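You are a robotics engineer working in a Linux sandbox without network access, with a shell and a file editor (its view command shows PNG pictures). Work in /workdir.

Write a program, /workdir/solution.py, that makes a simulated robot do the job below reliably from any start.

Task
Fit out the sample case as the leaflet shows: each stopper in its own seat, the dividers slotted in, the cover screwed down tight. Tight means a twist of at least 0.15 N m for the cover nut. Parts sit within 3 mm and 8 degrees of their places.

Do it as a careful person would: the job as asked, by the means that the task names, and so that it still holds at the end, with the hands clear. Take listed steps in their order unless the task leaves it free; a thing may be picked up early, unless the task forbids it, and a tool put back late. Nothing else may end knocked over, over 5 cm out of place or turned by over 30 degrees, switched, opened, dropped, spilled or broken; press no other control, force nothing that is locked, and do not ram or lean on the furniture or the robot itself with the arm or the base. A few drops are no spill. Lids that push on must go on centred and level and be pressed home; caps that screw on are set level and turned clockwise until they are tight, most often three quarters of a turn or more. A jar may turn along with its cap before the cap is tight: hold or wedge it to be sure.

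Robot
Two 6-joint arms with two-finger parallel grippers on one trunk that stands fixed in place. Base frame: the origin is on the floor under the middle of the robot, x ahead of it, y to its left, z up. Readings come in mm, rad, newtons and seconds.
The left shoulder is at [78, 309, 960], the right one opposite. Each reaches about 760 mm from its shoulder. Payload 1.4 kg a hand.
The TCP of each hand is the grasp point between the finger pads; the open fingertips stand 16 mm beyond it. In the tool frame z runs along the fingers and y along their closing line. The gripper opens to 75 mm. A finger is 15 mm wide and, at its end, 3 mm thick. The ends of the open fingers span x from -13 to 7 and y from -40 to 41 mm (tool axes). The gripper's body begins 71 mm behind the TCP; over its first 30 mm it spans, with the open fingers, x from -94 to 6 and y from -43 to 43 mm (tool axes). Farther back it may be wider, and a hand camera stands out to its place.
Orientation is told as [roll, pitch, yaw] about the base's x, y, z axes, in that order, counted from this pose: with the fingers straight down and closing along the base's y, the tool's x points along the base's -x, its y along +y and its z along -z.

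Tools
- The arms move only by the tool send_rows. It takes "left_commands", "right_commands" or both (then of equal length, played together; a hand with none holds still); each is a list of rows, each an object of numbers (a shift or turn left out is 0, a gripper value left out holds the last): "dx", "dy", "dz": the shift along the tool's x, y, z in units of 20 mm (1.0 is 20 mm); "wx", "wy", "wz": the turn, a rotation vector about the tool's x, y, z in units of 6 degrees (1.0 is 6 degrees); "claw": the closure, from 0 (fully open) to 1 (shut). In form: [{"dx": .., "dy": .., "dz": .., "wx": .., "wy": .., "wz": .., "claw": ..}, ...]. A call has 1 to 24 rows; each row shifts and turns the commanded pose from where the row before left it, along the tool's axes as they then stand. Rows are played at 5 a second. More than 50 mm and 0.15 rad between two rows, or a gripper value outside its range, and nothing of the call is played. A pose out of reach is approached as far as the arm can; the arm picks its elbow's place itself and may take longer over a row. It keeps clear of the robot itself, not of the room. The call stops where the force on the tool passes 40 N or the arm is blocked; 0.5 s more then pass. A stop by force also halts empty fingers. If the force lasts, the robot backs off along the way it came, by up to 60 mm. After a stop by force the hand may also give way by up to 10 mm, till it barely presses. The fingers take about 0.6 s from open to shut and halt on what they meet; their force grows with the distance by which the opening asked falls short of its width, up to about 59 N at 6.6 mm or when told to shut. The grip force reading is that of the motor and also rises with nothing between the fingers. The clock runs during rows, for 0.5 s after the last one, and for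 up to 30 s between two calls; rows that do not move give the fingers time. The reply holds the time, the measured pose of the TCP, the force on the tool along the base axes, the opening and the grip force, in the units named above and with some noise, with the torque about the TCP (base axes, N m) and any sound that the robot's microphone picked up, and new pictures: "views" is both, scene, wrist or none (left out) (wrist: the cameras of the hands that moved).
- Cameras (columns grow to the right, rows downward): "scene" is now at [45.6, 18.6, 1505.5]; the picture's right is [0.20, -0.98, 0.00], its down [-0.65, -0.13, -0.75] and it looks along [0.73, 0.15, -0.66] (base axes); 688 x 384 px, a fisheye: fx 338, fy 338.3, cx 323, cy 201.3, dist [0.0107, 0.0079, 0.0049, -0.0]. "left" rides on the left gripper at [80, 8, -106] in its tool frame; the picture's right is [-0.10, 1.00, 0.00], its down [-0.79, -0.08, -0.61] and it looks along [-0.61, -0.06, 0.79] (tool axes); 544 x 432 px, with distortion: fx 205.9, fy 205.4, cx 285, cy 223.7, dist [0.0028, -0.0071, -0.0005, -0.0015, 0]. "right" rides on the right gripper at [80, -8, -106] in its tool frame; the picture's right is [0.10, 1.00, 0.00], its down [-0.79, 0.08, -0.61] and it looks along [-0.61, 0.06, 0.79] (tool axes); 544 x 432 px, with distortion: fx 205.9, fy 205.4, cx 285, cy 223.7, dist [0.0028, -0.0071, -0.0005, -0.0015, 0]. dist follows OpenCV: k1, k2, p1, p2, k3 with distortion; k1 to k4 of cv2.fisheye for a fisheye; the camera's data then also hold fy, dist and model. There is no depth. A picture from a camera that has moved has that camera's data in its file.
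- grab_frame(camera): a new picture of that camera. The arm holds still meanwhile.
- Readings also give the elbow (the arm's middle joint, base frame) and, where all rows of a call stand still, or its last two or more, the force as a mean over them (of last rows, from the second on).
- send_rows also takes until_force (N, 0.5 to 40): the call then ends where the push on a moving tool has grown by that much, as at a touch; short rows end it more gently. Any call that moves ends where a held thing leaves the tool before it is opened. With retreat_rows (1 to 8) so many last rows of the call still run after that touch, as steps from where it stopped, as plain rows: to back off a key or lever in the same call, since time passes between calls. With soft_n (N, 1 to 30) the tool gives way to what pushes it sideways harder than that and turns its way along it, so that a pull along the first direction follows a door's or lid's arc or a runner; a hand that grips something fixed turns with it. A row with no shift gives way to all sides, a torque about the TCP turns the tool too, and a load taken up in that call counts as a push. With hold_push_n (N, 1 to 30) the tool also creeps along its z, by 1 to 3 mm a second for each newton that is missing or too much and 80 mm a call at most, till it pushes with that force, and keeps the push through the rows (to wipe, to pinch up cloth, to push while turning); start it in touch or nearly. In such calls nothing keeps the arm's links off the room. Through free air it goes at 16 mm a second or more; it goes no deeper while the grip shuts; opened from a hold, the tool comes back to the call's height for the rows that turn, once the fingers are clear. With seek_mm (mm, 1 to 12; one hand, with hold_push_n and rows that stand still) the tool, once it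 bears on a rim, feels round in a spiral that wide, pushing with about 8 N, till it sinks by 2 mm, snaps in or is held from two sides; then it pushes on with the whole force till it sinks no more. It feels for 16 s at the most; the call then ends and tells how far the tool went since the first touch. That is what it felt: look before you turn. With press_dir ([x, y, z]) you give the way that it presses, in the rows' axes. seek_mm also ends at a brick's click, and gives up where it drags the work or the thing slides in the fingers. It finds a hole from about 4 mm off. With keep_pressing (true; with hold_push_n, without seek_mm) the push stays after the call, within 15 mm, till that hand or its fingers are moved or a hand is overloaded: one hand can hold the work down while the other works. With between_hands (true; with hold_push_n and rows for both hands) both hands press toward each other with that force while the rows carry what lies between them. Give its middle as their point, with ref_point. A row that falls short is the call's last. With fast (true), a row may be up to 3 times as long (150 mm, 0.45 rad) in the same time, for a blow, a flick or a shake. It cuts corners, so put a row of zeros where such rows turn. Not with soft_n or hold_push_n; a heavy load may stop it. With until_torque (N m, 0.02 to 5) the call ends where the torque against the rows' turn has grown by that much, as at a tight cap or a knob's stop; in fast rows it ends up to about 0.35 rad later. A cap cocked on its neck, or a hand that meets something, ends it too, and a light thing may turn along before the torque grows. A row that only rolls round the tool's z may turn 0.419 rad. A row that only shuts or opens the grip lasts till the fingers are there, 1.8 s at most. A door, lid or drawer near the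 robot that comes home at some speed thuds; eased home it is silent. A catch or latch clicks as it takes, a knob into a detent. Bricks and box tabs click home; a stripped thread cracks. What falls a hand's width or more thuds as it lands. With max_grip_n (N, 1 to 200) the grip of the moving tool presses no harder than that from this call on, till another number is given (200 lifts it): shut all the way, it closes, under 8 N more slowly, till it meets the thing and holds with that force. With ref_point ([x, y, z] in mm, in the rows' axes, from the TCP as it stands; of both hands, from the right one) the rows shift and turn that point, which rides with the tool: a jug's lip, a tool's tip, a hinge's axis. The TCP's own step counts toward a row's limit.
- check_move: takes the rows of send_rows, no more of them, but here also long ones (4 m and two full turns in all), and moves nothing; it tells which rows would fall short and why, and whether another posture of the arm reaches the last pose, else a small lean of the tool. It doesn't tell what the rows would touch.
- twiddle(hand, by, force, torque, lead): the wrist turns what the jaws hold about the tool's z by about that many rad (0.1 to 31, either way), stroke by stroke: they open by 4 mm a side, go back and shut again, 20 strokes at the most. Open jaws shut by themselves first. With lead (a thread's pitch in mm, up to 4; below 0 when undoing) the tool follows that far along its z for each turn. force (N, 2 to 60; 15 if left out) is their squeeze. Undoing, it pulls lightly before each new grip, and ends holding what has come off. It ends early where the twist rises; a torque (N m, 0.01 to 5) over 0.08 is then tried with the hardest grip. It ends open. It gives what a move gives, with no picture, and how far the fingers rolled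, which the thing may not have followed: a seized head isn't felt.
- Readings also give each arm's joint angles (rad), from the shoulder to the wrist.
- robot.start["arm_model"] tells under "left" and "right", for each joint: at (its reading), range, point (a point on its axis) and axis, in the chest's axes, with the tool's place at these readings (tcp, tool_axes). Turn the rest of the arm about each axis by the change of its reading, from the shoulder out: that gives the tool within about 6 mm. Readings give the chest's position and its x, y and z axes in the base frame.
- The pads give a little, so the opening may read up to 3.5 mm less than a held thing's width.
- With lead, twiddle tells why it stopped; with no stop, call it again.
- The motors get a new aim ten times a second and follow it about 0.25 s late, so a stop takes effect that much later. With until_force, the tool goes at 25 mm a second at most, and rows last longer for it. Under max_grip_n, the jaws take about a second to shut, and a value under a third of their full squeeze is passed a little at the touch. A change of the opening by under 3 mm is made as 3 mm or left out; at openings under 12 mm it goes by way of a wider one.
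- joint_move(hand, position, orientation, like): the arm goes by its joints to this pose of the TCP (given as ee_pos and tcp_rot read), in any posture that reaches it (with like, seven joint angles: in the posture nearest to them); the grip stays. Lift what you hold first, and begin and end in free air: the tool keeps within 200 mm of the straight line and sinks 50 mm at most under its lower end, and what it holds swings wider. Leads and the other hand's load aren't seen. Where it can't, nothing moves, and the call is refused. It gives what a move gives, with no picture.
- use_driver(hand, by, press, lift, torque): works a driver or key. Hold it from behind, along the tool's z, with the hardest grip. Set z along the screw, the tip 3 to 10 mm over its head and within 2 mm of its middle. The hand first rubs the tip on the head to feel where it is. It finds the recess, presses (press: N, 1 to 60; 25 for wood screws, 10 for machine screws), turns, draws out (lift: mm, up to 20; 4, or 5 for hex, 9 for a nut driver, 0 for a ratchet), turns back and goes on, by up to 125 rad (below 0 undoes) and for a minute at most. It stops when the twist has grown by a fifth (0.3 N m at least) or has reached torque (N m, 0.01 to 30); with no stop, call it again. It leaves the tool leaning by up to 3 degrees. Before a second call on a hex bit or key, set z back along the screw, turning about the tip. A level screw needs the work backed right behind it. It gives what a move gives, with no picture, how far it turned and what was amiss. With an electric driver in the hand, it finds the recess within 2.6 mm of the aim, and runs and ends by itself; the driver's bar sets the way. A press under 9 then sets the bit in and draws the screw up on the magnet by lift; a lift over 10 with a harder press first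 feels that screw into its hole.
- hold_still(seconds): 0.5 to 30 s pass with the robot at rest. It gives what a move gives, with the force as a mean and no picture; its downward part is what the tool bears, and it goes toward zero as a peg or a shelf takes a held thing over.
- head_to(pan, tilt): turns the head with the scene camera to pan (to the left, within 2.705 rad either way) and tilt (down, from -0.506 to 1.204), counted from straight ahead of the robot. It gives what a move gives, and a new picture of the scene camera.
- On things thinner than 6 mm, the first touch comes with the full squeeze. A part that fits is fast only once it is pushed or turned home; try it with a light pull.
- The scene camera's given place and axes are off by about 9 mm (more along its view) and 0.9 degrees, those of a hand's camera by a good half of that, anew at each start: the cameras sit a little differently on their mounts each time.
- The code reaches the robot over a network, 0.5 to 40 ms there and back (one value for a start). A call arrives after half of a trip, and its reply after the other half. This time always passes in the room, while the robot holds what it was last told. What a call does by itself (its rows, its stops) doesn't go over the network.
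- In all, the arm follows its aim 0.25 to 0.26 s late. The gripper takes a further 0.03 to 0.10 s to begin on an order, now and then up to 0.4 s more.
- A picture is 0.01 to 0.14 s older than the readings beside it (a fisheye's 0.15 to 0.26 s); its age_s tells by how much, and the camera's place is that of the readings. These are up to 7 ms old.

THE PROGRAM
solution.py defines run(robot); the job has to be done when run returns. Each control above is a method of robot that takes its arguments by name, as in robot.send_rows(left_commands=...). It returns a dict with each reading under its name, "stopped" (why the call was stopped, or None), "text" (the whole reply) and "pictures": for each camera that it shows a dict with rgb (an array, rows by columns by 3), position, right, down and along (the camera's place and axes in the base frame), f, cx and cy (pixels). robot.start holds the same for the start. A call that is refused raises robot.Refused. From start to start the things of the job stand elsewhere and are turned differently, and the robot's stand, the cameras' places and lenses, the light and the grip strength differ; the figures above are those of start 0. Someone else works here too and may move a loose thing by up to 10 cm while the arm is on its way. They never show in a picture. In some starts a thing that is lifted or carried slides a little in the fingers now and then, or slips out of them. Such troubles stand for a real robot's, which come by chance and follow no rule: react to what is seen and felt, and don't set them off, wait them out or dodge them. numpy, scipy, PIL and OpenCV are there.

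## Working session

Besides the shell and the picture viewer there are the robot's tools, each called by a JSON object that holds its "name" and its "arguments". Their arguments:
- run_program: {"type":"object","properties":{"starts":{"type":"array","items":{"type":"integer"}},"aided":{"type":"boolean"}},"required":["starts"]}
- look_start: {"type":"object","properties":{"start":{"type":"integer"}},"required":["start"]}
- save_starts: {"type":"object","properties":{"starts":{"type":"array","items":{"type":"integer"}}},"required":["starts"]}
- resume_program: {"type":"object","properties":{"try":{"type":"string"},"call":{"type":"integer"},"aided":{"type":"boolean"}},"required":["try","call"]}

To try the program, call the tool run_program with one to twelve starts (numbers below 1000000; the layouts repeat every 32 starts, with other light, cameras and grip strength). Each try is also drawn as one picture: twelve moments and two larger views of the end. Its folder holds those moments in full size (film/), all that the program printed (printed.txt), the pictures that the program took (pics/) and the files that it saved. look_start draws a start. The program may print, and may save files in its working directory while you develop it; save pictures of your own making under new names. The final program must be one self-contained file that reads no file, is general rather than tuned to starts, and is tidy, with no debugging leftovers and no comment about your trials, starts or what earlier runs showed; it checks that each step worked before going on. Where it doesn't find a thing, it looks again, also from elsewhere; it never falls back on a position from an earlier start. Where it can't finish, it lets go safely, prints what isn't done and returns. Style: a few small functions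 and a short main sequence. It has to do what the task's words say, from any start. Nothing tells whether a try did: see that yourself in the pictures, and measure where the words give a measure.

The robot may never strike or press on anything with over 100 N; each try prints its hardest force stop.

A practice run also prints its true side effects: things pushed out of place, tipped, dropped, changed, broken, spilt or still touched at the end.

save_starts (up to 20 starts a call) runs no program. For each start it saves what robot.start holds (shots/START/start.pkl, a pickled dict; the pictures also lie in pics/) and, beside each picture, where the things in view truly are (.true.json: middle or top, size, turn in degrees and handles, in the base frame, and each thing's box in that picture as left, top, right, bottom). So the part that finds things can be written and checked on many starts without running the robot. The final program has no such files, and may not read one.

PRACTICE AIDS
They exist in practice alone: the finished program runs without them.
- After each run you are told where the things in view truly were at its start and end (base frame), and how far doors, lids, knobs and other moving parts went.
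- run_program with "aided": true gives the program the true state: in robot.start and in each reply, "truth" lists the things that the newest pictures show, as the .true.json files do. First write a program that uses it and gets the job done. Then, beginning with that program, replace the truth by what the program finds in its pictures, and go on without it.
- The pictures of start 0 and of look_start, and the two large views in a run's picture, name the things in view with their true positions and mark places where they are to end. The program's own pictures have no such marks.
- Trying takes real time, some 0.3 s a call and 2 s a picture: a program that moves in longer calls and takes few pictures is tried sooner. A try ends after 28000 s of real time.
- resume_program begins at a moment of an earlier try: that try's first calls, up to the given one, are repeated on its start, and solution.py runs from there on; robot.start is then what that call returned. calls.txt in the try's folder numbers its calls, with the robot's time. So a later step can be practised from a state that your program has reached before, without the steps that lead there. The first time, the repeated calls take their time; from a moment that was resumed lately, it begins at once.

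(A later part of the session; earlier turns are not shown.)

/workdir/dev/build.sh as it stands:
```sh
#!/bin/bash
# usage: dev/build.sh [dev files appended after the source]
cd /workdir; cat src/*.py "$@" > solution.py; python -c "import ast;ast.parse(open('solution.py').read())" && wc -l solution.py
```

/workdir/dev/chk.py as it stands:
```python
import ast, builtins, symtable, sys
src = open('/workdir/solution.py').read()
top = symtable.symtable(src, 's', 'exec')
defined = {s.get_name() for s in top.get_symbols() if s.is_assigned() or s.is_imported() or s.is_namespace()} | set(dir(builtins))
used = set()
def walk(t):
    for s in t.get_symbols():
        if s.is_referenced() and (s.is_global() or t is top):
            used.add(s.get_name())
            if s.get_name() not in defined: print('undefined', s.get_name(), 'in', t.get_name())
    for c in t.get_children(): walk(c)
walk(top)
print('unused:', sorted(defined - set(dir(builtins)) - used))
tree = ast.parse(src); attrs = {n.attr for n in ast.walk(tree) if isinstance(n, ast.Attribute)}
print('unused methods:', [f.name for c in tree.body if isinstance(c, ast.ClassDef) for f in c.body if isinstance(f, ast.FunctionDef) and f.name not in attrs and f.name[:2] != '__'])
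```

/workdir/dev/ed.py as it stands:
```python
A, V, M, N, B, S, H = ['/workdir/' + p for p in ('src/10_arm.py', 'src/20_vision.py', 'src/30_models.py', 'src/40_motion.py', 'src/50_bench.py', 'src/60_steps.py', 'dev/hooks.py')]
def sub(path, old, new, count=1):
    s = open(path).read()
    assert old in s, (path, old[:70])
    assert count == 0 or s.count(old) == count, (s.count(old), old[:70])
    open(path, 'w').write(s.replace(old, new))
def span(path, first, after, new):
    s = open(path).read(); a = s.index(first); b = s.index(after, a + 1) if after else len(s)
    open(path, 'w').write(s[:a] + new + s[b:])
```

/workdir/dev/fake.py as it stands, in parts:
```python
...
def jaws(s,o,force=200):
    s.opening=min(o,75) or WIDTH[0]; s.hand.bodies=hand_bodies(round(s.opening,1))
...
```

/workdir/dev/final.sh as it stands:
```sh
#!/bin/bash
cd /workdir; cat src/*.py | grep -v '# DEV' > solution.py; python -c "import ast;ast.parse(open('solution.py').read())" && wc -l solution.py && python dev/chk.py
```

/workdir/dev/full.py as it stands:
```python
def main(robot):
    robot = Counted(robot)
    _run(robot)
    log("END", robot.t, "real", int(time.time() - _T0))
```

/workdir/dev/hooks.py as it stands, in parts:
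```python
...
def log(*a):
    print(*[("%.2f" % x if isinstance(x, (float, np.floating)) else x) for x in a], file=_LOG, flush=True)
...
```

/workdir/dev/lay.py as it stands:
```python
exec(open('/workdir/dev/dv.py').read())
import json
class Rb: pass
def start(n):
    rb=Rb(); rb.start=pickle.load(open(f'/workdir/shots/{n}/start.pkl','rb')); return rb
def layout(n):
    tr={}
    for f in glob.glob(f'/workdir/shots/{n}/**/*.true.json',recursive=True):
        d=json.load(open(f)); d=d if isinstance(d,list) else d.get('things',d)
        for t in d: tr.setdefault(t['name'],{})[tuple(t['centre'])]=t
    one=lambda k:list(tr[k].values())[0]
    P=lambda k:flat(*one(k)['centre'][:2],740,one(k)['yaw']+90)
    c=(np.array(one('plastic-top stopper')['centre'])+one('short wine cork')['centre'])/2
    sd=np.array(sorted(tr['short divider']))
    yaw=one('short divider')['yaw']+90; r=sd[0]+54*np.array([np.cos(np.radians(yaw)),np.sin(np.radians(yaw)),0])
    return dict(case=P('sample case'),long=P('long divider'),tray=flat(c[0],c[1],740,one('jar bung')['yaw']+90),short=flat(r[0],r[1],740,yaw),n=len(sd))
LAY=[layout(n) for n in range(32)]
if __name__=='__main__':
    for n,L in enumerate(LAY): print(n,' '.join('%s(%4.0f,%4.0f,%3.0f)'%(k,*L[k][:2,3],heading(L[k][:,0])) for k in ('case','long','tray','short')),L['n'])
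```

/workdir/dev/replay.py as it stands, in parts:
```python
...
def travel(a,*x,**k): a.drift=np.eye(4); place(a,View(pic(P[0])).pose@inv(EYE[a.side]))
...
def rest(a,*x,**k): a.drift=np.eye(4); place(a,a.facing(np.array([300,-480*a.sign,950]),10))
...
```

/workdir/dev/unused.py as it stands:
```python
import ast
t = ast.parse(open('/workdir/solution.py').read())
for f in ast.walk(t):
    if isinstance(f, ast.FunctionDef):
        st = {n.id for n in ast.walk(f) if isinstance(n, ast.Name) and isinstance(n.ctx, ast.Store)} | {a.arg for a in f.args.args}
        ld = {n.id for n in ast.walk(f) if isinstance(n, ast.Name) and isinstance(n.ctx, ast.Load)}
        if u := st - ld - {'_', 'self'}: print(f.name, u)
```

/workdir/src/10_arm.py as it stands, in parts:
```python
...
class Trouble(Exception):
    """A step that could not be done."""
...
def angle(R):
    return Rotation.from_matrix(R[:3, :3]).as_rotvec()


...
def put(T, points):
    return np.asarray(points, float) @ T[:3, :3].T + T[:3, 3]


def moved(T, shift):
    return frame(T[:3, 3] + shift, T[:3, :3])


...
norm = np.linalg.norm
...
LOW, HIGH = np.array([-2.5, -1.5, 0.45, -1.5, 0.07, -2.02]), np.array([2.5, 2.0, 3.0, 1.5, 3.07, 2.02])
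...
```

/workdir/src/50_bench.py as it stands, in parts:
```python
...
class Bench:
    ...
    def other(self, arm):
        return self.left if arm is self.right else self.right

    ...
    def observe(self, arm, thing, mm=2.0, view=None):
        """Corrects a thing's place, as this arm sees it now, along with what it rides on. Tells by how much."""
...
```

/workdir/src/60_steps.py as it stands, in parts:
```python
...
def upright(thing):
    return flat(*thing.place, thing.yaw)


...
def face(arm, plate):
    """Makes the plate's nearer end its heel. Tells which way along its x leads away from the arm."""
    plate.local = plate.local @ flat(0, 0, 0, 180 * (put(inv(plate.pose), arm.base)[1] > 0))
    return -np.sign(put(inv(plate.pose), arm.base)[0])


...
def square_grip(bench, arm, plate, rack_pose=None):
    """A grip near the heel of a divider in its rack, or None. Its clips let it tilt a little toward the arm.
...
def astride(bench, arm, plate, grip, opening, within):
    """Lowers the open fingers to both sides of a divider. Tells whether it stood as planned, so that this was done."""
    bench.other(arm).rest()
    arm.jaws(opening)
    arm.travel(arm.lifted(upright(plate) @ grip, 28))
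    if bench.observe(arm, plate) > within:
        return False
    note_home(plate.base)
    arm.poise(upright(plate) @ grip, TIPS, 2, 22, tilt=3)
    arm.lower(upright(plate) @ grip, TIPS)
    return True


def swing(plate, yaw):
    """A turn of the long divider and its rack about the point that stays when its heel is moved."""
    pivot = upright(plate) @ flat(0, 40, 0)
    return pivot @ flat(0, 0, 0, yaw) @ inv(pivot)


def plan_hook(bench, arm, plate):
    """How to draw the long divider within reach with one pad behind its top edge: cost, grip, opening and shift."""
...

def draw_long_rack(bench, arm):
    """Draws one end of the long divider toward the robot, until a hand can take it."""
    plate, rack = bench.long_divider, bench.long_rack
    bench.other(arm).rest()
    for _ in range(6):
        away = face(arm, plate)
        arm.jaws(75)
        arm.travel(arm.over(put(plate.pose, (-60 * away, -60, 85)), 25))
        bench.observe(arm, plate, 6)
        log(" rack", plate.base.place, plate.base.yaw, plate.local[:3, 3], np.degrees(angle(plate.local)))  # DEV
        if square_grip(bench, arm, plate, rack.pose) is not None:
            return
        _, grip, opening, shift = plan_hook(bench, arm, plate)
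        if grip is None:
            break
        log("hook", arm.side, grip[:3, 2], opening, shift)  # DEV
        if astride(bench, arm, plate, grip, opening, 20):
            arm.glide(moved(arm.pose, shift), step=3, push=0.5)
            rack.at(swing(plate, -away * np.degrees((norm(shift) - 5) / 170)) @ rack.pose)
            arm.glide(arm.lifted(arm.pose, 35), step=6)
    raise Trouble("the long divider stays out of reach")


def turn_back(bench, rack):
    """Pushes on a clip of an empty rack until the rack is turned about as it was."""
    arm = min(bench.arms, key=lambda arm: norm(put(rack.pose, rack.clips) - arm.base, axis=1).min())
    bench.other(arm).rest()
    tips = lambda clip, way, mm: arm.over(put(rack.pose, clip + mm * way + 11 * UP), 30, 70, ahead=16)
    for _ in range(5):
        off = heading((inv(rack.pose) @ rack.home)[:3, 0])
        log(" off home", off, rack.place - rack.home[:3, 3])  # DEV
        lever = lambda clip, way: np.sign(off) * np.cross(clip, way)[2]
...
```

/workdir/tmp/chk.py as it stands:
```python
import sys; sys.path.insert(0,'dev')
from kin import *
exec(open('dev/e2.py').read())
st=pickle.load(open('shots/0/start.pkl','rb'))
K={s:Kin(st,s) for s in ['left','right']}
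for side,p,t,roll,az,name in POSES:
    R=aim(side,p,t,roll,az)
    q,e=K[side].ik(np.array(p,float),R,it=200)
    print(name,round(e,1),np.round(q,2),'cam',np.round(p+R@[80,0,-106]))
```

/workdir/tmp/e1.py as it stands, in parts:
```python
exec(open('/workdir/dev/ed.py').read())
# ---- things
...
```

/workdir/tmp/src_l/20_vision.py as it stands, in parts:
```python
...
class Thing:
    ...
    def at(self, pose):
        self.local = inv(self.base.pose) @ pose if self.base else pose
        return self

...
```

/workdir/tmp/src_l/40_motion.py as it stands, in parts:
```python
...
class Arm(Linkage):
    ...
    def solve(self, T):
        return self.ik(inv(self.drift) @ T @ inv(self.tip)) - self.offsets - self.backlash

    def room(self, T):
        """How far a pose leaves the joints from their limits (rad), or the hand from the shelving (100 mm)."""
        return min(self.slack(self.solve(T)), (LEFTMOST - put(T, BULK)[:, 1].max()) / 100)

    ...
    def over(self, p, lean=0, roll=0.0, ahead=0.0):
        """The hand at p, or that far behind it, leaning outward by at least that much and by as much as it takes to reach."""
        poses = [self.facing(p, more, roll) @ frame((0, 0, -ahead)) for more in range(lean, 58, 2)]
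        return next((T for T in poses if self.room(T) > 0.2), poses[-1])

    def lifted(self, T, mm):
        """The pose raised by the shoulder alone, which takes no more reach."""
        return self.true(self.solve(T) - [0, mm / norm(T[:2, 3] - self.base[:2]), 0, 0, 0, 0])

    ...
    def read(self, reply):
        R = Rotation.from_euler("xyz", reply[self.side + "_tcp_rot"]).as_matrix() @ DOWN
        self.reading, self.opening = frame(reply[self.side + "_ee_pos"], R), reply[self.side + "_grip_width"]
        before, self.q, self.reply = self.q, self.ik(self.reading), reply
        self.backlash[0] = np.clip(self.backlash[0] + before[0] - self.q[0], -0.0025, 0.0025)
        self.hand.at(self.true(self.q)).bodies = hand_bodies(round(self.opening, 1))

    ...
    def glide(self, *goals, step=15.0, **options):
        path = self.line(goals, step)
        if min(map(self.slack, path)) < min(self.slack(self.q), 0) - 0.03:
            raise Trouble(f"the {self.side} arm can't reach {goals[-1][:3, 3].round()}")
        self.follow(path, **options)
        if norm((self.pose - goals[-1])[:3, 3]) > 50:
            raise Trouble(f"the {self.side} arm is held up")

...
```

```bash
cd /workdir && cat src/40_motion.py; sed -n 1,123p src/10_arm.py
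```

```text
# ---------------------------------------------------------------- moving an arm with soft, sticky joints

LAG = np.array([4.5, 21, 14, 11, 9, 8]) / 1000      # how far a sliding joint trails its command
BIAS = np.array([0, -2, -2, -2, 0, 0]) / 1000       # the command that leaves a joint unloaded
STICK = np.array([10, 27, 17, 13, 10, 12]) / 1000   # the short pulse that just makes a joint slip
STIFFNESS = np.array([80, 80, 80, 10, 10, 10]) * 1000.0
CLEAR = TABLE + 115                                 # the height at which a hand passes over everything
LEFTMOST = 590                                      # beyond this, shelving stands close beside the table
BULK = np.array([*product((-94, 9), (-68, 68), (-55, -240)), *product([102], (-27, 27), [-115]), *product([0], (-40, 40), [16])])


class Arm(Linkage):
    """The hand is truly at drift @ fk(q + offsets) @ tip, and its camera at hand @ eye."""

    def __init__(self, robot, side):
        super().__init__(side)
        self.robot, self.hand = robot, Thing("hand", [])
        self.offsets, self.tip, self.drift = np.zeros(6), np.eye(4), np.eye(4)
        self.stick, self.q, self.backlash = np.array([STICK, STICK]), np.zeros(6), np.zeros(6)
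        self.read(robot.start)
        self.eye = inv(self.reading) @ View(robot.start["pictures"][side]).pose
        self.sync()

    pose = property(lambda self: self.hand.pose)

    def true(self, q):
        return self.drift @ self.fk(q + self.backlash + self.offsets) @ self.tip

    def solve(self, T):
        return self.ik(inv(self.drift) @ T @ inv(self.tip)) - self.offsets - self.backlash

    def room(self, T):
        """How far a pose leaves the joints from their limits (rad), or the hand from the shelving (100 mm)."""
        return min(self.slack(self.solve(T)), (LEFTMOST - put(T, BULK)[:, 1].max()) / 100)

    def facing(self, p, lean, roll=0.0):
        return tool(p, heading(p - self.base), lean, self.sign * roll)

    def over(self, p, lean=0, roll=0.0, ahead=0.0):
        """The hand at p, or that far behind it, leaning outward by at least that much and by as much as it takes to reach."""
        poses = [self.facing(p, more, roll) @ frame((0, 0, -ahead)) for more in range(lean, 58, 2)]
        return next((T for T in poses if self.room(T) > 0.2), poses[-1])

    def lifted(self, T, mm):
        """The pose raised by the shoulder alone, which takes no more reach."""
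        return self.true(self.solve(T) - [0, mm / norm(T[:2, 3] - self.base[:2]), 0, 0, 0, 0])

    def above(self, T, mm):
        """The pose raised straight up, if that is within reach."""
        return max(moved(T, mm * UP), self.lifted(T, mm), key=lambda P: min(self.room(P), 0.15))

    def read(self, reply):
        R = Rotation.from_euler("xyz", reply[self.side + "_tcp_rot"]).as_matrix() @ DOWN
        self.reading, self.opening = frame(reply[self.side + "_ee_pos"], R), reply[self.side + "_grip_width"]
        before, self.q, self.reply = self.q, self.ik(self.reading), reply
        self.backlash[0] = np.clip(self.backlash[0] + before[0] - self.q[0], -0.0025, 0.0025)
        self.hand.at(self.true(self.q)).bodies = hand_bodies(round(self.opening, 1))

    def view(self):
        return View(self.robot.grab_frame(camera=self.side)["pictures"][self.side], self.pose @ self.eye)

    def sync(self):
        """Makes the commanded pose known, by commanding the present one outright."""
        self.aim = self.reading
        rpy = Rotation.from_matrix(self.aim[:3, :3] @ DOWN).as_euler("xyz")
        with suppress(self.robot.Refused):
            self.read(self.robot.joint_move(hand=self.side, position=self.aim[:3, 3].tolist(), orientation=rpy.tolist()))

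    def send(self, rows, **options):
        for k in range(0, len(rows), 24):
            self.read(self.robot.send_rows(**{self.side + "_commands": rows[k:k + 24]}, **options))
            if self.reply["stopped"]:
                why = self.reply["stopped"]
                log(" WHY", why[:110], self.reply[self.side + "_moment"][2])  # DEV
                self.sync()
                raise Trouble(f"the {self.side} arm was stopped: {why}")

    def play(self, commands, **options):
        """Plays joint commands, one a row."""
        rows = []
        for q in commands:
            start, goal = self.aim, self.fk(np.clip(q, LOW - 0.05, HIGH + 0.03))
            whole = inv(start) @ goal
            n = int(max(norm(whole[:3, 3]) / 48, norm(angle(whole)) / 0.14)) + 1
            for k in range(n):
                pose = between(start, goal, (k + 1) / n)
                step, self.aim = inv(self.aim) @ pose, pose
                values = np.r_[step[:3, 3] / 20, np.degrees(angle(step)) / 6].tolist()
                rows.append(dict(zip(("dx", "dy", "dz", "wx", "wy", "wz"), values)))
        self.send(rows, **options)

    def jaws(self, opening, force=200):
        self.send([{"claw": float(np.clip(1 - opening / 75, 0, 1))}], max_grip_n=force)

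    def follow(self, path, push=0.0, **options):
        """Follows joint angles, commanding ahead by what friction holds back, and pushing down with that force."""
        way = np.clip(np.diff(np.vstack([self.q, path]), axis=0) / 0.004, -1, 1)
        commands = list(path + BIAS + way * LAG - [self.jacobian(q)[2] * push / STIFFNESS for q in path])
        self.play(commands + commands[-1:], **options)

    def line(self, goals, step):
        path, start = [], self.pose
        for goal in goals:
            whole = inv(start) @ goal
            n = int(max(norm(whole[:3, 3]), 300 * norm(angle(whole))) / step) + 1
            path += [self.solve(between(start, goal, (k + 1) / n)) for k in range(n)]
            start = goal

    def glide(self, *goals, step=15.0, **options):
        path = self.line(goals, step)
        if min(map(self.slack, path)) < min(self.slack(self.q), 0) - 0.03:
            raise Trouble(f"the {self.side} arm can't reach {goals[-1][:3, 3].round()}")
        self.follow(path, **options)
        if norm((self.pose - goals[-1])[:3, 3]) > 50:
            raise Trouble(f"the {self.side} arm is held up")

    def raised(self, T, z):
        """The pose lifted to at least that height, and leant outward and drawn in if it takes that."""
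        rise, outward = max(z - T[2, 3], 0), flat(0, 0, 0, heading(T[:3, 3] - self.base))
        poses = [frame(T[:3, 3] + rise * UP - 100 * lean * outward[:3, 0], turn(-lean * outward[:3, 1]) @ T[:3, :3])
                 for lean in np.arange(0, 0.4, 0.02)]
        return next((P for P in poses if self.room(P) > 0.02), self.lifted(T, rise))

    def travel(self, goal, clear=CLEAR, step=35.0):
        """Goes up, across and down."""
        self.drift = np.eye(4)
        self.sync()
        start, end = self.raised(self.pose, clear), self.raised(goal, clear)
        ways = [(start, end)] + [[self.raised(self.true(q), clear) for q in np.linspace(self.solve(T), self.solve(end), 12)]
                                 for T in (start, self.lifted(self.pose, max(clear - self.pose[2, 3], 0) + 30))]
        across = max(ways, key=lambda way: min(0, *map(self.slack, self.line(way, step))))
        self.glide(*across, goal, step=step)

    def rest(self, laden=False):
        """Moves the hand out of the way. A laden one stays over the table and keeps its lean."""
        x, y, lean = (440, 450, np.degrees(np.arccos(min(-self.pose[2, 2], 0.97)))) if laden else (300, 480, 10)
        goal = self.facing(np.array([x, -y * self.sign, 950]), lean)
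        if norm(goal[:3, 3] - self.pose[:3, 3]) > 40:
            self.travel(goal, CLEAR + 50 if laden else TABLE + 100)

    def landing(self, goal, marks, joints):
        """Where the marks (points that ride with the hand) would land if only these joints moved:
        the joint angles, the sideways miss in mm and the tilt in degrees."""
        q = self.q.copy()
        for _ in range(4):
            T = self.true(q)
            J = np.array([self.jacobian(q + self.offsets, p) for p in put(T, marks)])
            miss, tilt = put(goal, marks) - put(T, marks), angle(goal @ inv(T))
            rows = np.vstack([*J[:, :2], *0.2 * J[:, 2:3], 30 * J[:, 2].mean(0), 15 * J[0, 3:]])
            wants = np.r_[miss[:, :2].ravel(), 0.2 * miss[:, 2], 30 * miss[:, 2].mean(), 15 * tilt]
            q[joints] += np.linalg.lstsq(rows[:, joints], wants)[0]
        return q, norm(miss[:, :2], axis=1).max(), np.degrees(norm(tilt))

    def nudge(self, change):
        """Moves joints a little by a short pulse, and learns how much of it their friction takes."""
        start, way, size = self.q, np.sign(change), np.abs(change)
        side = (way > 0).astype(int), range(6)
        pulse = start + BIAS + way * (self.stick[side] + size + np.minimum(size * [0.6, 0, 0.2, 0.6, 0.6, 0.6], 0.007))
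        self.play([pulse, pulse, start + BIAS + change])
        short = way * np.clip(start + change - self.q, -0.006, 0.006)
        self.stick[side] = np.clip(self.stick[side] + 0.5 * short, 0.4 * STICK, 2 * STICK)
        log("    nudge", change * 1000, (self.q - start) * 1000)  # DEV

    def height(self, goal, marks):
        return (put(self.pose, marks) - put(goal, marks))[:, 2].mean()

    def poise(self, goal, marks, within, above=0.0, tilt=1.2):
        """Sets the hand that far above the goal, such that lowering the shoulder alone lands the marks on it."""
        play = max(within, 1.2) + 0.25 * above
        levers = np.array([500, 500, 500, 240, 170, 44 + norm(marks, axis=1).max()])
        lowest = np.inf
        for count in range(16):
            _, miss, lean = self.landing(goal, marks, [1])
            lowest = min(lowest, self.height(goal, marks))
            log("   poise %.2f %.2f h %.1f" % (miss, lean, self.height(goal, marks)))  # DEV
            if miss < within and lean < 1.5 * tilt and abs(self.height(goal, marks) - above) < play:
                return True
            if count > 5 and lowest > above + play + 5:
                break
            q, miss, lean = self.landing(goal, marks, [1, 3, 4, 5])
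            if miss > 0.6 * within or lean > tilt:
                q = self.solve(goal)
            change = q - self.q - [0, above / norm(goal[:2, 3] - self.base[:2]), 0, 0, 0, 0]
            self.nudge(change * (np.abs(change) * levers > [0.7, 0.7 * play, 2, 0.4 * within, 0.3 * within, 0.3 * within]))
        self.stick = np.array([STICK, STICK])
        return False

    def lower(self, goal, marks, beyond=0.0):
        """Lowers the shoulder alone to that far beyond the goal. Tells how high above the goal the marks stay."""
        q, start = self.landing(moved(goal, -beyond * UP), marks, [1])[0], self.q
        steps = int(abs(q[1] - start[1]) / 0.008) + 1
        way = np.sign(q - start) * (LAG + STICK) / 2
        self.play([start + (q - start) * min(k / steps, 1) + way + BIAS for k in range(1, steps + 2)])
        return self.height(goal, marks)

    def press(self, force, point):
        """Bears down on what lies under the point."""
        load = self.jacobian(self.q + self.offsets, point)[2] * -force / STIFFNESS
        push = self.q + BIAS + [0, LAG[1], 0, 0, 0, 0]
        self.play([push + load * share for share in (0.3, 0.7, 1, 1)])

    def relax(self):
        self.play([self.q + BIAS])
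"""Fits out the sample case: seats the stoppers, slots in the dividers, lays the cover on and screws its nuts tight.

Things are found by fitting their outlines to the pictures. Each step is checked by sight or by feel; after trouble
the things are looked for anew and the step starts again. The main sequence is at the end: see plan() and run().
"""
from contextlib import suppress
from functools import cache, partial
from itertools import accumulate, product, takewhile

import cv2
import numpy as np
from scipy.ndimage import gaussian_filter1d
from scipy.optimize import least_squares
from scipy.spatial import ConvexHull
from scipy.spatial.transform import Rotation

TABLE = 740.0
DOWN = np.diag([-1.0, 1.0, -1.0])
UP = np.array([0.0, 0, 1])


class Trouble(Exception):
    """A step that could not be done."""


def frame(p=(0, 0, 0), R=np.eye(3)):
    T = np.eye(4)
    T[:3, :3], T[:3, 3] = R, p
    return T


def turn(v):
    return cv2.Rodrigues(np.asarray(v, float))[0]


def angle(R):
    return Rotation.from_matrix(R[:3, :3]).as_rotvec()


def flat(x, y, z, yaw=0.0):
    return frame((x, y, z), turn((0, 0, np.radians(yaw))))


def turns(yaws):
    return [flat(0, 0, 0, yaw) for yaw in yaws]


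def heading(v):
    return np.degrees(np.arctan2(v[1], v[0]))


def put(T, points):
    return np.asarray(points, float) @ T[:3, :3].T + T[:3, 3]


def moved(T, shift):
    return frame(T[:3, 3] + shift, T[:3, :3])


def tool(p, azimuth, lean, roll=0.0):
    """The hand at p, its fingers leaning from straight down toward the azimuth."""
    R = turn((0, 0, np.radians(azimuth))) @ turn((0, -np.radians(lean), 0)) @ DOWN
    return frame(p, R @ turn((0, 0, -np.radians(roll))))


def tips_at(p, azimuth, lean):
    """The hand with the lower edge of its fingertips level with p, and their middle over it."""
    return tool(p + 5.5 * abs(np.sin(np.radians(lean))) * UP, azimuth, lean) @ frame((0, 0, -16))


def between(A, B, s):
    return frame(A[:3, 3] + s * (B[:3, 3] - A[:3, 3]), A[:3, :3] @ turn(s * angle(A[:3, :3].T @ B[:3, :3])))


inv = np.linalg.inv
norm = np.linalg.norm


# ---------------------------------------------------------------- the arms' geometry

UPPER, FORE, CROOK, WRIST, TOOL = 264.0, np.hypot(60, 245), np.arctan2(60, 245), 74.0, np.array([44, 0, 166.2])
LOW, HIGH = np.array([-2.5, -1.5, 0.45, -1.5, 0.07, -2.02]), np.array([2.5, 2.0, 3.0, 1.5, 3.07, 2.02])


class Linkage:
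    """The geometry of one arm. The left one is the right one's mirror image."""

    def __init__(self, side):
        self.side, self.sign = side, 1 if side == "right" else -1
        self.base = np.array([60, -300 * self.sign, 960.0])

    def links(self, q):
        s = self.sign
        steps = [(self.base, (0, 0, s * q[0])), ((20, 0, 0), (0, q[1], 0)), ((0, 0, UPPER), (0, q[2], 0)),
                 ((-60, 0, 245), (0, q[3], 0)), ((0, 0, WRIST), (s * (q[4] - np.pi / 2), 0, 0)),
                 ((0, 0, 0), (0, 0, s * q[5])), (TOOL, (0, 0, 0))]
        return list(accumulate((frame(p, turn(v)) for p, v in steps), np.matmul))

    def fk(self, q):
        return self.links(q)[-1]

    def jacobian(self, q, point=None):
        *links, tcp = self.links(q)
        axes = [T[:3, k] * s for T, k, s in zip(links, (2, 1, 1, 1, 0, 2), (self.sign, 1, 1, 1, self.sign, self.sign))]
        arms = (tcp[:3, 3] if point is None else point) - np.array(links)[:, :3, 3]
        return np.vstack([np.cross(axes, arms).T, np.transpose(axes)])

    def ik(self, T):
        """Joint angles for a pose; too far a pose gives an elbow angle below its limit."""
        x, y, z = T[:3, 3] - T[:3, :3] @ TOOL - self.base
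        swing = np.arctan2(y, x)
        R = turn((0, 0, -swing)) @ T[:3, :3]
        pitch, wag, roll = np.arctan2(R[0, 2], R[2, 2]) % (2 * np.pi), -np.arcsin(R[1, 2]), np.arctan2(R[1, 0], R[1, 1])
        r, z = np.hypot(x, y) - 20 - WRIST * np.sin(pitch), z - WRIST * np.cos(pitch)
        bend = np.arccos(np.clip((r * r + z * z - UPPER ** 2 - FORE ** 2) / (2 * UPPER * FORE), -1, 1))
        lift = np.arctan2(r, z) - np.arctan2(FORE * np.sin(bend), UPPER + FORE * np.cos(bend))
        elbow = bend + CROOK
        return np.array([self.sign * swing, lift, elbow, pitch - lift - elbow, self.sign * wag + np.pi / 2, self.sign * roll])

    @staticmethod
    def slack(q):
        """How far the joints stay from their limits, in rad."""
        return min((q - LOW).min(), (HIGH - q).min())
```

```bash
cd /workdir && grep -n "def observe" -A22 src/50_bench.py | sed -n 1,60p; sed -n 1,40p dev/fake.py
```

```text
209:    def observe_held(self, arm, thing, view=None):
210-        """Corrects a thing's place in the fingers, where it can slide and tip between the pads."""
211-        across = np.abs(thing.local[1, :3])
212-        slip = spread(1.2 - across, 0.3 + across * min(60 / np.abs(thing.corners).max(), 2))
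213-        slip[5] *= not thing.round
214-        return self.align(view or arm.view(), arm, {thing: slip}, sway=STEADY, widths=(1, 3, 8), good=FAIR)
215-
216:    def observe_across(self, helper, plate):
217-        """Corrects the place of the held cover, or a divider's within its own plane, as the other hand sees it against the case."""
218-        view, slip = helper.view(), spread(1.5, 0.5) if plate is self.cover else spread((0, 1.5, 1.5), (1.2, 0, 0))
219-        self.align(view, helper, {}, self.group(self.case), spread(2, 0.4), good=FAIR)
220-        return self.align(view, helper, {plate: slip}, sway=STEADY, good=FAIR)
221-
222:    def observe(self, arm, thing, mm=2.0, view=None):
223-        """Corrects a thing's place, as this arm sees it now, along with what it rides on. Tells by how much."""
224-        view, before, whole = view or arm.view(), thing.pose, thing.base or thing
225-        if thing.astray:        # it has been seen from three sides, while this picture may show little of it
226-            widths = (1, 3) if thing in self.dividers else [1]
227-            if not (self.align(view, arm, {thing: thing.doubt(mm)}, sway=STEADY, widths=widths) and thing.seen > 15):
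228-                thing.at(before)
229-            return norm(thing.place - before[:3, 3])
230-        seen = self.align(view, arm, {whole: whole.doubt(mm)}, good=0.2)
231-        if seen < GOOD and whole not in self.small_things:
232-            around = whole.place, 40, whole.yaw + np.arange(-12, 13, 4)
233-            seen = self.search(view, arm, whole, *around, good=seen + 0.05) or seen
234-        if plays := self.plays(whole):
235-            seen = self.align(view, arm, {whole: whole.doubt(1.5)} | plays, good=FAIR) or seen
236-        elif seen and thing is not whole:
237-            seen = self.align(view, arm, {thing: thing.doubt(1)}, sway=STEADY)
238-        if seen < (GOOD if thing in self.small_things else FAIR):
239-            raise Trouble(f"the {thing.name} isn't where it was")
240-        return norm(thing.place - before[:3, 3])
241-
242-    def gap(self, T, opening, beside):
243-        """How near the hand in that pose comes to the things beside one."""
244-        points = put(T, hand_points(round(opening)))
# ideal robot, perfect sight: finds reach/planning failures over the layouts. usage: fake.py seed n n ..
__name__='x'; exec(open('/workdir/dev/lay.py').read())
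import traceback
LOWEST=[9]; YMAX=[0]; PITCH=1e-9
def go(self,q):
    LOWEST[0]=min(LOWEST[0],self.slack(q)); YMAX[0]=max(YMAX[0],put(self.true(q),BULK)[:,1].max()); self.q=np.clip(q,LOW-.05,HIGH+.03); self.hand.at(self.true(self.q))
Arm.sync=lambda s:None; Arm.relax=lambda s:None; Arm.press=lambda s,*a:None; Arm.view=lambda s:type("V",(),dict(eye=(s.pose@s.eye)[:3,3]))
def follow(s,path,push=0,**o):
    for q in path: go(s,q+[0,0.007*(push>1),0,0,0,0])
    if o.get('until_torque'): raise Trouble('torque')
Arm.follow=follow
def poise(s,goal,marks,within,above=0,tilt=1): go(s,s.solve(s.lifted(goal,above))); return True
Arm.poise=poise
def lower(s,goal,marks,beyond=0): go(s,s.solve(moved(goal,-beyond*UP))); return s.height(goal,marks)
Arm.lower=lower
WIDTH=[4]
def jaws(s,o,force=200):
    s.opening=min(o,75) or WIDTH[0]; s.hand.bodies=hand_bodies(round(s.opening,1))
Arm.jaws=jaws
_take=take
def take(b,arm,t,hand,force,spare=14,width=None): WIDTH[0]=(width or t.width)-.5 if t not in b.dividers else 36.5 if abs(t.pose[2,0])>.8 else 3.5; _take(b,arm,t,hand,force,spare,width)
_tighten=tighten
def tighten(b,a,n,f): n.local[2,3]=4; return _tighten(b,a,n,f)
inspect=lambda b,a,t:t.on(b.case,t.seat)
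Bench.align=lambda *a,**k:.9; Bench.observe=lambda *a,**k:0; Bench.look_again=lambda *a:None
def scene(s):
    for a in s.arms: a.rest(bool(s.held(a)))
Bench.scene=scene
def bare_table(b,view,area):
    P=area.reshape(-1,3); ok=(P[:,0]>EDGE[0])&(abs(P[:,1])<590)
    for t in b.things[1:]:
        L=put(inv(t.pose),P); ok&=~np.all(np.abs(L[:,:2])<t.corners[:,:2].max(0)+6,1)
    return ok.reshape(area.shape[:2])
EDGE=[0]
def setup(n,seed):
    rng=np.random.default_rng(seed*100+n); L=LAY[n]; b=Bench(start(n))
    off=flat(*rng.normal(0,5,2),0); J=lambda T:off@T
    for a in b.arms: a.offsets=rng.normal((0,5,0,25,0,0),(18,7,14,30,22,30))/1000; a.reply={'t':0,a.side+'_moment':[0,0,.5]}; go(a,a.q)
    b.case.at(J(L['case'])); b.tray.at(J(L['tray'])); b.long_rack.at(J(L['long'])); b.short_rack.at(J(L['short']))
    b.cover.at(flat(rng.uniform(550,685),rng.uniform(282,330),TABLE,rng.uniform(-110,-70))); EDGE[0]=b.case.place[0]-210
```

```bash
cd /workdir && cp -r src tmp/src_m && cat > tmp/e.py <<'EOF'
exec(open('/workdir/dev/ed.py').read())
sub(S, '''    if bench.observe(arm, plate) > within:
        return False
''', '''    if bench.observe(arm, plate) > within or arm.room(upright(plate) @ grip) < -0.03:
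        return False
''')
span(S, 'def draw_long_rack(bench, arm):', 'def turn_back(', '''def hook_long_rack(bench, arm, plate):
    for _ in range(4):
        away, (_, grip, opening, shift) = face(arm, plate), plan_hook(bench, arm, plate)
        log("hook", arm.side, grip is None or grip[:3, 2], opening, shift)  # DEV
        if grip is not None and astride(bench, arm, plate, grip, opening, 20):
            arm.glide(moved(arm.pose, shift), step=3, push=0.5)
            plate.base.at(swing(plate, -away * np.degrees((norm(shift) - 5) / 170)) @ plate.base.pose)
            return arm.glide(arm.lifted(arm.pose, 35), step=6)
    raise Trouble("the long divider is out of reach")


def draw_long_rack(bench, arm, plate):
    """Draws one end of the long divider toward the robot, until a hand can take it."""
    bench.other(arm).rest()
    for _ in range(6):
        away = face(arm, plate)
        arm.jaws(75)
        arm.travel(arm.over(put(plate.pose, (-60 * away, -60, 85)), 25))
        bench.observe(arm, plate, 6)
        log(" rack", plate.base.place, plate.base.yaw, plate.local[:3, 3], np.degrees(angle(plate.local)))  # DEV
        if square_grip(bench, arm, plate, plate.base.pose) is not None:
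            return
        hook_long_rack(bench, arm, plate)
    raise Trouble("the long divider stays out of reach")


''')
sub(S, "        draw_long_rack(bench, arm)\n", "        draw_long_rack(bench, arm, plate)\n")
sub(N, '''                q = self.solve(goal)
            change =''', '''                q = self.solve(goal)
            if q[2] < LOW[2] - 0.07:
                raise Trouble(f"the {self.side} arm can't reach {goal[:3, 3].round()}")
            change =''')
EOF
python tmp/e.py && grep -n "draw_long_rack" -r dev/*.py src | head; export OMP_NUM_THREADS=1; dev/build.sh dev/hooks.py dev/full.py; (timeout 500 python dev/fake.py 3 8 9 18 19 20 21 > tmp/f1.txt 2>&1 &  timeout 500 python dev/fake.py 3 22 23 24 25 26 27 > tmp/f2.txt 2>&1; wait); tail -n 8 tmp/f1.txt tmp/f2.txt | cut -c1-200
```

```text
src/60_steps.py:561:def draw_long_rack(bench, arm, plate):
src/60_steps.py:662:        draw_long_rack(bench, arm, plate)
2292 solution.py
==> tmp/f1.txt <==
8 
9 
18 
19 
20 
21 

==> tmp/f2.txt <==
22 
23 
24 
25 
26 
27 
```

```bash
cd /workdir && dev/final.sh && python dev/unused.py; cp solution.py tmp/final_2.py; cp -r src tmp/src_n; grep -n "log(\|DEV\|open(\|truth" solution.py | head
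```

```text
2128 solution.py
unused: ['run']
unused methods: []
138:    return np.log(np.asarray(rgb, np.float32) + 10) @ np.float32([[0.12, 0.8, 0.3], [0.12, -0.8, 0.3], [0.12, 0, -0.6]])
```

{"name": "run_program", "arguments": {"starts": [841,808,498,531]}}

```text
start 841: the program ran to its end; ended at 3093 s after 2041 calls; force stops 0; side effects: none; picture: runs/073_start841/film.png
truly, at the start (base frame, mm): sample case middle [577.0, 6.0, 770.0], turned -95.0 degrees; long wine cork middle [488.0, -387.0, 760.0], turned -88.0 degrees; natural wine cork middle [482.0, -234.0, 760.0], turned -88.0 degrees; fat sparkling cork middle [490.0, -438.0, 763.0], turned -88.0 degrees; dark granule cork middle [484.0, -285.0, 759.0], turned -88.0 degrees; short wine cork middle [486.0, -336.0, 759.0], turned -88.0 degrees; plastic-top stopper middle [558.0, -334.0, 764.0], turned -88.0 degrees; wood-top stopper middle [562.0, -435.0, 765.0], turned -88.0 degrees; jar bung middle [554.0, -232.0, 760.0], turned -88.0 degrees; metal-top stopper middle [556.0, -283.0, 764.0], turned -88.0 degrees; tapered flask cork middle [560.0, -385.0, 764.0], turned -88.0 degrees; long divider middle [728.0, 42.0, 766.0], turned -97.0 degrees; short divider middle [643.0, -354.0, 766.0], turned -95.0 degrees; short divider middle [679.0, -357.0, 766.0], turned -95.0 degrees; short divider middle [715.0, -361.0, 766.0], turned -95.0 degrees; short divider middle [750.0, -364.0, 766.0], turned -95.0 degrees
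truly, at the end (base frame, mm): sample case middle [556.0, 0.0, 770.0], turned -97.0 degrees; long wine cork middle [535.0, 123.0, 761.0], turned -97.0 degrees; natural wine cork middle [528.0, 64.0, 760.0], turned -97.0 degrees; fat sparkling cork middle [522.0, 4.0, 763.0], turned -96.0 degrees; dark granule cork middle [514.0, -56.0, 760.0], turned -96.0 degrees; short wine cork middle [507.0, -116.0, 759.0], turned -96.0 degrees; plastic-top stopper middle [606.0, 114.0, 764.0], turned -77.0 degrees; wood-top stopper middle [598.0, 55.0, 765.0], turned -100.0 degrees; metal-top stopper middle [584.0, -64.0, 764.0], turned -97.0 degrees; tapered flask cork middle [577.0, -124.0, 764.0], turned -97.0 degrees; long divider middle [556.0, 0.0, 766.0], turned -97.0 degrees; short divider middle [546.0, -90.0, 766.0], turned -7.0 degrees; short divider middle [553.0, -31.0, 766.0], turned -7.0 degrees; short divider middle [560.0, 30.0, 766.0], turned -7.0 degrees; short divider middle [567.0, 89.0, 766.0], turned -7.0 degrees; case cover middle [556.0, 0.0, 799.0], turned -97.0 degrees
Trouble: there is no room to turn the short rack.
Trouble: there is no room to turn the short rack.
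The case is fitted out and its cover is screwed down.

start 808: the program ran to its end; ended at 3021 s after 1975 calls; force stops 1, the hardest at 40 N; side effects: none; picture: runs/073_start808/film.png
truly, at the start (base frame, mm): sample case middle [569.0, -4.0, 770.0], turned -95.0 degrees; long wine cork middle [455.0, -382.0, 760.0], turned -91.0 degrees; natural wine cork middle [459.0, -229.0, 760.0], turned -91.0 degrees; fat sparkling cork middle [454.0, -433.0, 763.0], turned -91.0 degrees; dark granule cork middle [458.0, -280.0, 759.0], turned -91.0 degrees; short wine cork middle [456.0, -331.0, 759.0], turned -91.0 degrees; plastic-top stopper middle [528.0, -333.0, 764.0], turned -91.0 degrees; wood-top stopper middle [526.0, -435.0, 765.0], turned -91.0 degrees; jar bung middle [531.0, -231.0, 760.0], turned -91.0 degrees; metal-top stopper middle [530.0, -282.0, 764.0], turned -91.0 degrees; tapered flask cork middle [527.0, -384.0, 764.0], turned -91.0 degrees; long divider middle [743.0, 31.0, 766.0], turned -99.0 degrees; short divider middle [658.0, -331.0, 766.0], turned -77.0 degrees; short divider middle [693.0, -323.0, 766.0], turned -77.0 degrees; short divider middle [728.0, -314.0, 766.0], turned -77.0 degrees; short divider middle [763.0, -306.0, 766.0], turned -77.0 degrees
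truly, at the end (base frame, mm): sample case middle [548.0, -3.0, 770.0], turned -95.0 degrees; long wine cork middle [524.0, 119.0, 761.0], turned -95.0 degrees; natural wine cork middle [518.0, 60.0, 760.0], turned -95.0 degrees; fat sparkling cork middle [514.0, -1.0, 763.0], turned -95.0 degrees; dark granule cork middle [508.0, -59.0, 760.0], turned -95.0 degrees; short wine cork middle [502.0, -119.0, 759.0], turned -95.0 degrees; plastic-top stopper middle [594.0, 113.0, 764.0], turned -66.0 degrees; wood-top stopper middle [588.0, 54.0, 766.0], turned -75.0 degrees; metal-top stopper middle [577.0, -66.0, 764.0], turned -95.0 degrees; tapered flask cork middle [572.0, -126.0, 765.0], turned -95.0 degrees; long divider middle [548.0, -3.0, 766.0], turned -95.0 degrees; short divider middle [540.0, -92.0, 766.0], turned -5.0 degrees; short divider middle [546.0, -32.0, 766.0], turned -5.0 degrees; short divider middle [551.0, 27.0, 766.0], turned -5.0 degrees; short divider middle [556.0, 87.0, 766.0], turned -5.0 degrees; case cover middle [547.0, -2.0, 799.0], turned -95.0 degrees
Trouble: the left arm was stopped: stopped in row 3 (left hand): the force on the tool passed its limit at 40 N (the readings are from after the stop); the commanded pose is now the measured one.
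Trouble: the right arm can't reach [ 707. -286.  795.].
Trouble: the plastic-top stopper isn't in its seat.
Trouble: the wood-top stopper isn't in its seat.
Trouble: the left arm was stopped: stopped in row 1 (left hand): the held thing left the tool; the commanded pose is now the measured one.
The case is fitted out and its cover is screwed down.

start 498: the program ran to its end; ended at 2876 s after 1888 calls; force stops 0; side effects: none; picture: runs/073_start498/film.png
truly, at the start (base frame, mm): sample case middle [569.0, 4.0, 770.0], turned -90.0 degrees; long wine cork middle [454.0, -372.0, 760.0], turned -93.0 degrees; natural wine cork middle [463.0, -220.0, 760.0], turned -93.0 degrees; fat sparkling cork middle [451.0, -423.0, 763.0], turned -93.0 degrees; dark granule cork middle [460.0, -271.0, 759.0], turned -93.0 degrees; short wine cork middle [457.0, -322.0, 759.0], turned -93.0 degrees; plastic-top stopper middle [529.0, -326.0, 764.0], turned -93.0 degrees; wood-top stopper middle [523.0, -428.0, 765.0], turned -93.0 degrees; jar bung middle [535.0, -224.0, 760.0], turned -93.0 degrees; metal-top stopper middle [532.0, -275.0, 764.0], turned -93.0 degrees; tapered flask cork middle [526.0, -377.0, 764.0], turned -93.0 degrees; long divider middle [683.0, 7.0, 766.0], turned -90.0 degrees; short divider middle [671.0, -339.0, 766.0], turned -71.0 degrees; short divider middle [705.0, -328.0, 766.0], turned -71.0 degrees; short divider middle [739.0, -316.0, 766.0], turned -71.0 degrees; short divider middle [773.0, -305.0, 766.0], turned -71.0 degrees
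truly, at the end (base frame, mm): sample case middle [548.0, -4.0, 770.0], turned -92.0 degrees; long wine cork middle [518.0, 117.0, 761.0], turned -92.0 degrees; natural wine cork middle [516.0, 59.0, 760.0], turned -92.0 degrees; fat sparkling cork middle [513.0, -3.0, 763.0], turned -92.0 degrees; dark granule cork middle [510.0, -64.0, 760.0], turned -92.0 degrees; short wine cork middle [507.0, -124.0, 759.0], turned -92.0 degrees; plastic-top stopper middle [588.0, 114.0, 764.0], turned -73.0 degrees; wood-top stopper middle [586.0, 54.0, 766.0], turned -82.0 degrees; metal-top stopper middle [580.0, -66.0, 766.0], turned -102.0 degrees; tapered flask cork middle [577.0, -125.0, 765.0], turned -92.0 degrees; long divider middle [548.0, -4.0, 766.0], turned -92.0 degrees; short divider middle [544.0, -94.0, 766.0], turned -2.0 degrees; short divider middle [547.0, -35.0, 766.0], turned -2.0 degrees; short divider middle [549.0, 26.0, 766.0], turned -2.0 degrees; short divider middle [552.0, 85.0, 766.0], turned -2.0 degrees; case cover middle [548.0, -4.0, 799.0], turned -92.0 degrees
Trouble: the fingers didn't get the short divider.
Trouble: the fingers didn't get the short divider.
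The case is fitted out and its cover is screwed down.

start 531: the program ran to its end; ended at 2930 s after 1920 calls; force stops 0; side effects: none; picture: runs/073_start531/film.png
truly, at the start (base frame, mm): sample case middle [577.0, 6.0, 770.0], turned -89.0 degrees; long wine cork middle [445.0, -394.0, 760.0], turned -88.0 degrees; natural wine cork middle [440.0, -242.0, 760.0], turned -88.0 degrees; fat sparkling cork middle [447.0, -445.0, 763.0], turned -88.0 degrees; dark granule cork middle [442.0, -292.0, 759.0], turned -88.0 degrees; short wine cork middle [444.0, -343.0, 759.0], turned -88.0 degrees; plastic-top stopper middle [515.0, -341.0, 764.0], turned -88.0 degrees; wood-top stopper middle [519.0, -443.0, 765.0], turned -88.0 degrees; jar bung middle [512.0, -239.0, 760.0], turned -88.0 degrees; metal-top stopper middle [514.0, -290.0, 764.0], turned -88.0 degrees; tapered flask cork middle [517.0, -392.0, 764.0], turned -88.0 degrees; long divider middle [755.0, -12.0, 766.0], turned -93.0 degrees; short divider middle [649.0, -337.0, 766.0], turned -103.0 degrees; short divider middle [684.0, -345.0, 766.0], turned -103.0 degrees; short divider middle [720.0, -353.0, 766.0], turned -103.0 degrees; short divider middle [755.0, -361.0, 766.0], turned -103.0 degrees
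truly, at the end (base frame, mm): sample case middle [557.0, -1.0, 770.0], turned -90.0 degrees; long wine cork middle [522.0, 119.0, 761.0], turned -90.0 degrees; natural wine cork middle [522.0, 57.0, 760.0], turned -90.0 degrees; fat sparkling cork middle [521.0, -3.0, 763.0], turned -90.0 degrees; dark granule cork middle [522.0, -60.0, 760.0], turned -90.0 degrees; short wine cork middle [521.0, -120.0, 759.0], turned -90.0 degrees; plastic-top stopper middle [593.0, 118.0, 764.0], turned -63.0 degrees; wood-top stopper middle [593.0, 58.0, 766.0], turned -81.0 degrees; metal-top stopper middle [592.0, -61.0, 764.0], turned -91.0 degrees; long divider middle [557.0, -1.0, 766.0], turned -90.0 degrees; short divider middle [556.0, -91.0, 766.0], turned 180.0 degrees; short divider middle [557.0, -31.0, 766.0], turned 180.0 degrees; short divider middle [557.0, 29.0, 766.0], turned 180.0 degrees; short divider middle [558.0, 89.0, 766.0], turned 180.0 degrees; case cover middle [557.0, -1.0, 799.0], turned -90.0 degrees; cover nut middle [613.0, 157.0, 796.0], turned -156.0 degrees
Trouble: the left arm was stopped: stopped in row 7 (left hand): the held thing left the tool; the commanded pose is now the measured one.
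The cover nut has fallen out of the fingers.
Trouble: the fingers didn't get the cover nut.
Trouble: the long divider isn't where it was.
Trouble: the right arm was stopped: stopped in row 7 (right hand): the held thing left the tool; the commanded pose is now the measured one.
The cover nut has fallen out of the fingers.
The case is fitted out and its cover is screwed down.
```

```bash
cd /workdir; grep -n "STUDS\b\|^WALL\|WALL, \|SHEET" src/30_models.py | head -5; ls runs/073_start808; grep -n "stopped\|passed" runs/073_start808/calls.txt | cut -c1-300 | head; grep -h -o "cover nut middle [^;]*" runs/06*/*.txt 2>/dev/null | head -5
```

```text
7:FLOOR, WALL, STUD_TOP, BOARD, SHEET = 8.4, 46.4, 60.3, 8.0, 3.0
11:STUDS = [(x, y) for y in (158, -158) for x in (55, -55)]
107:    return Thing("cover", [block((-8, 8), (-30, 30), (SHEET, 25.1), "wood", 3),
108:                           block((-78, 78), (-166.2, 166.2), (0, SHEET), colour, trust=0.5)],
109:                 width=16, half=166.2, tilts=(0, -0.3, 0.3), seat=flat(0, 0, WALL, 180))
calls.txt
film
film.png
pics
printed.txt
solution.py
```

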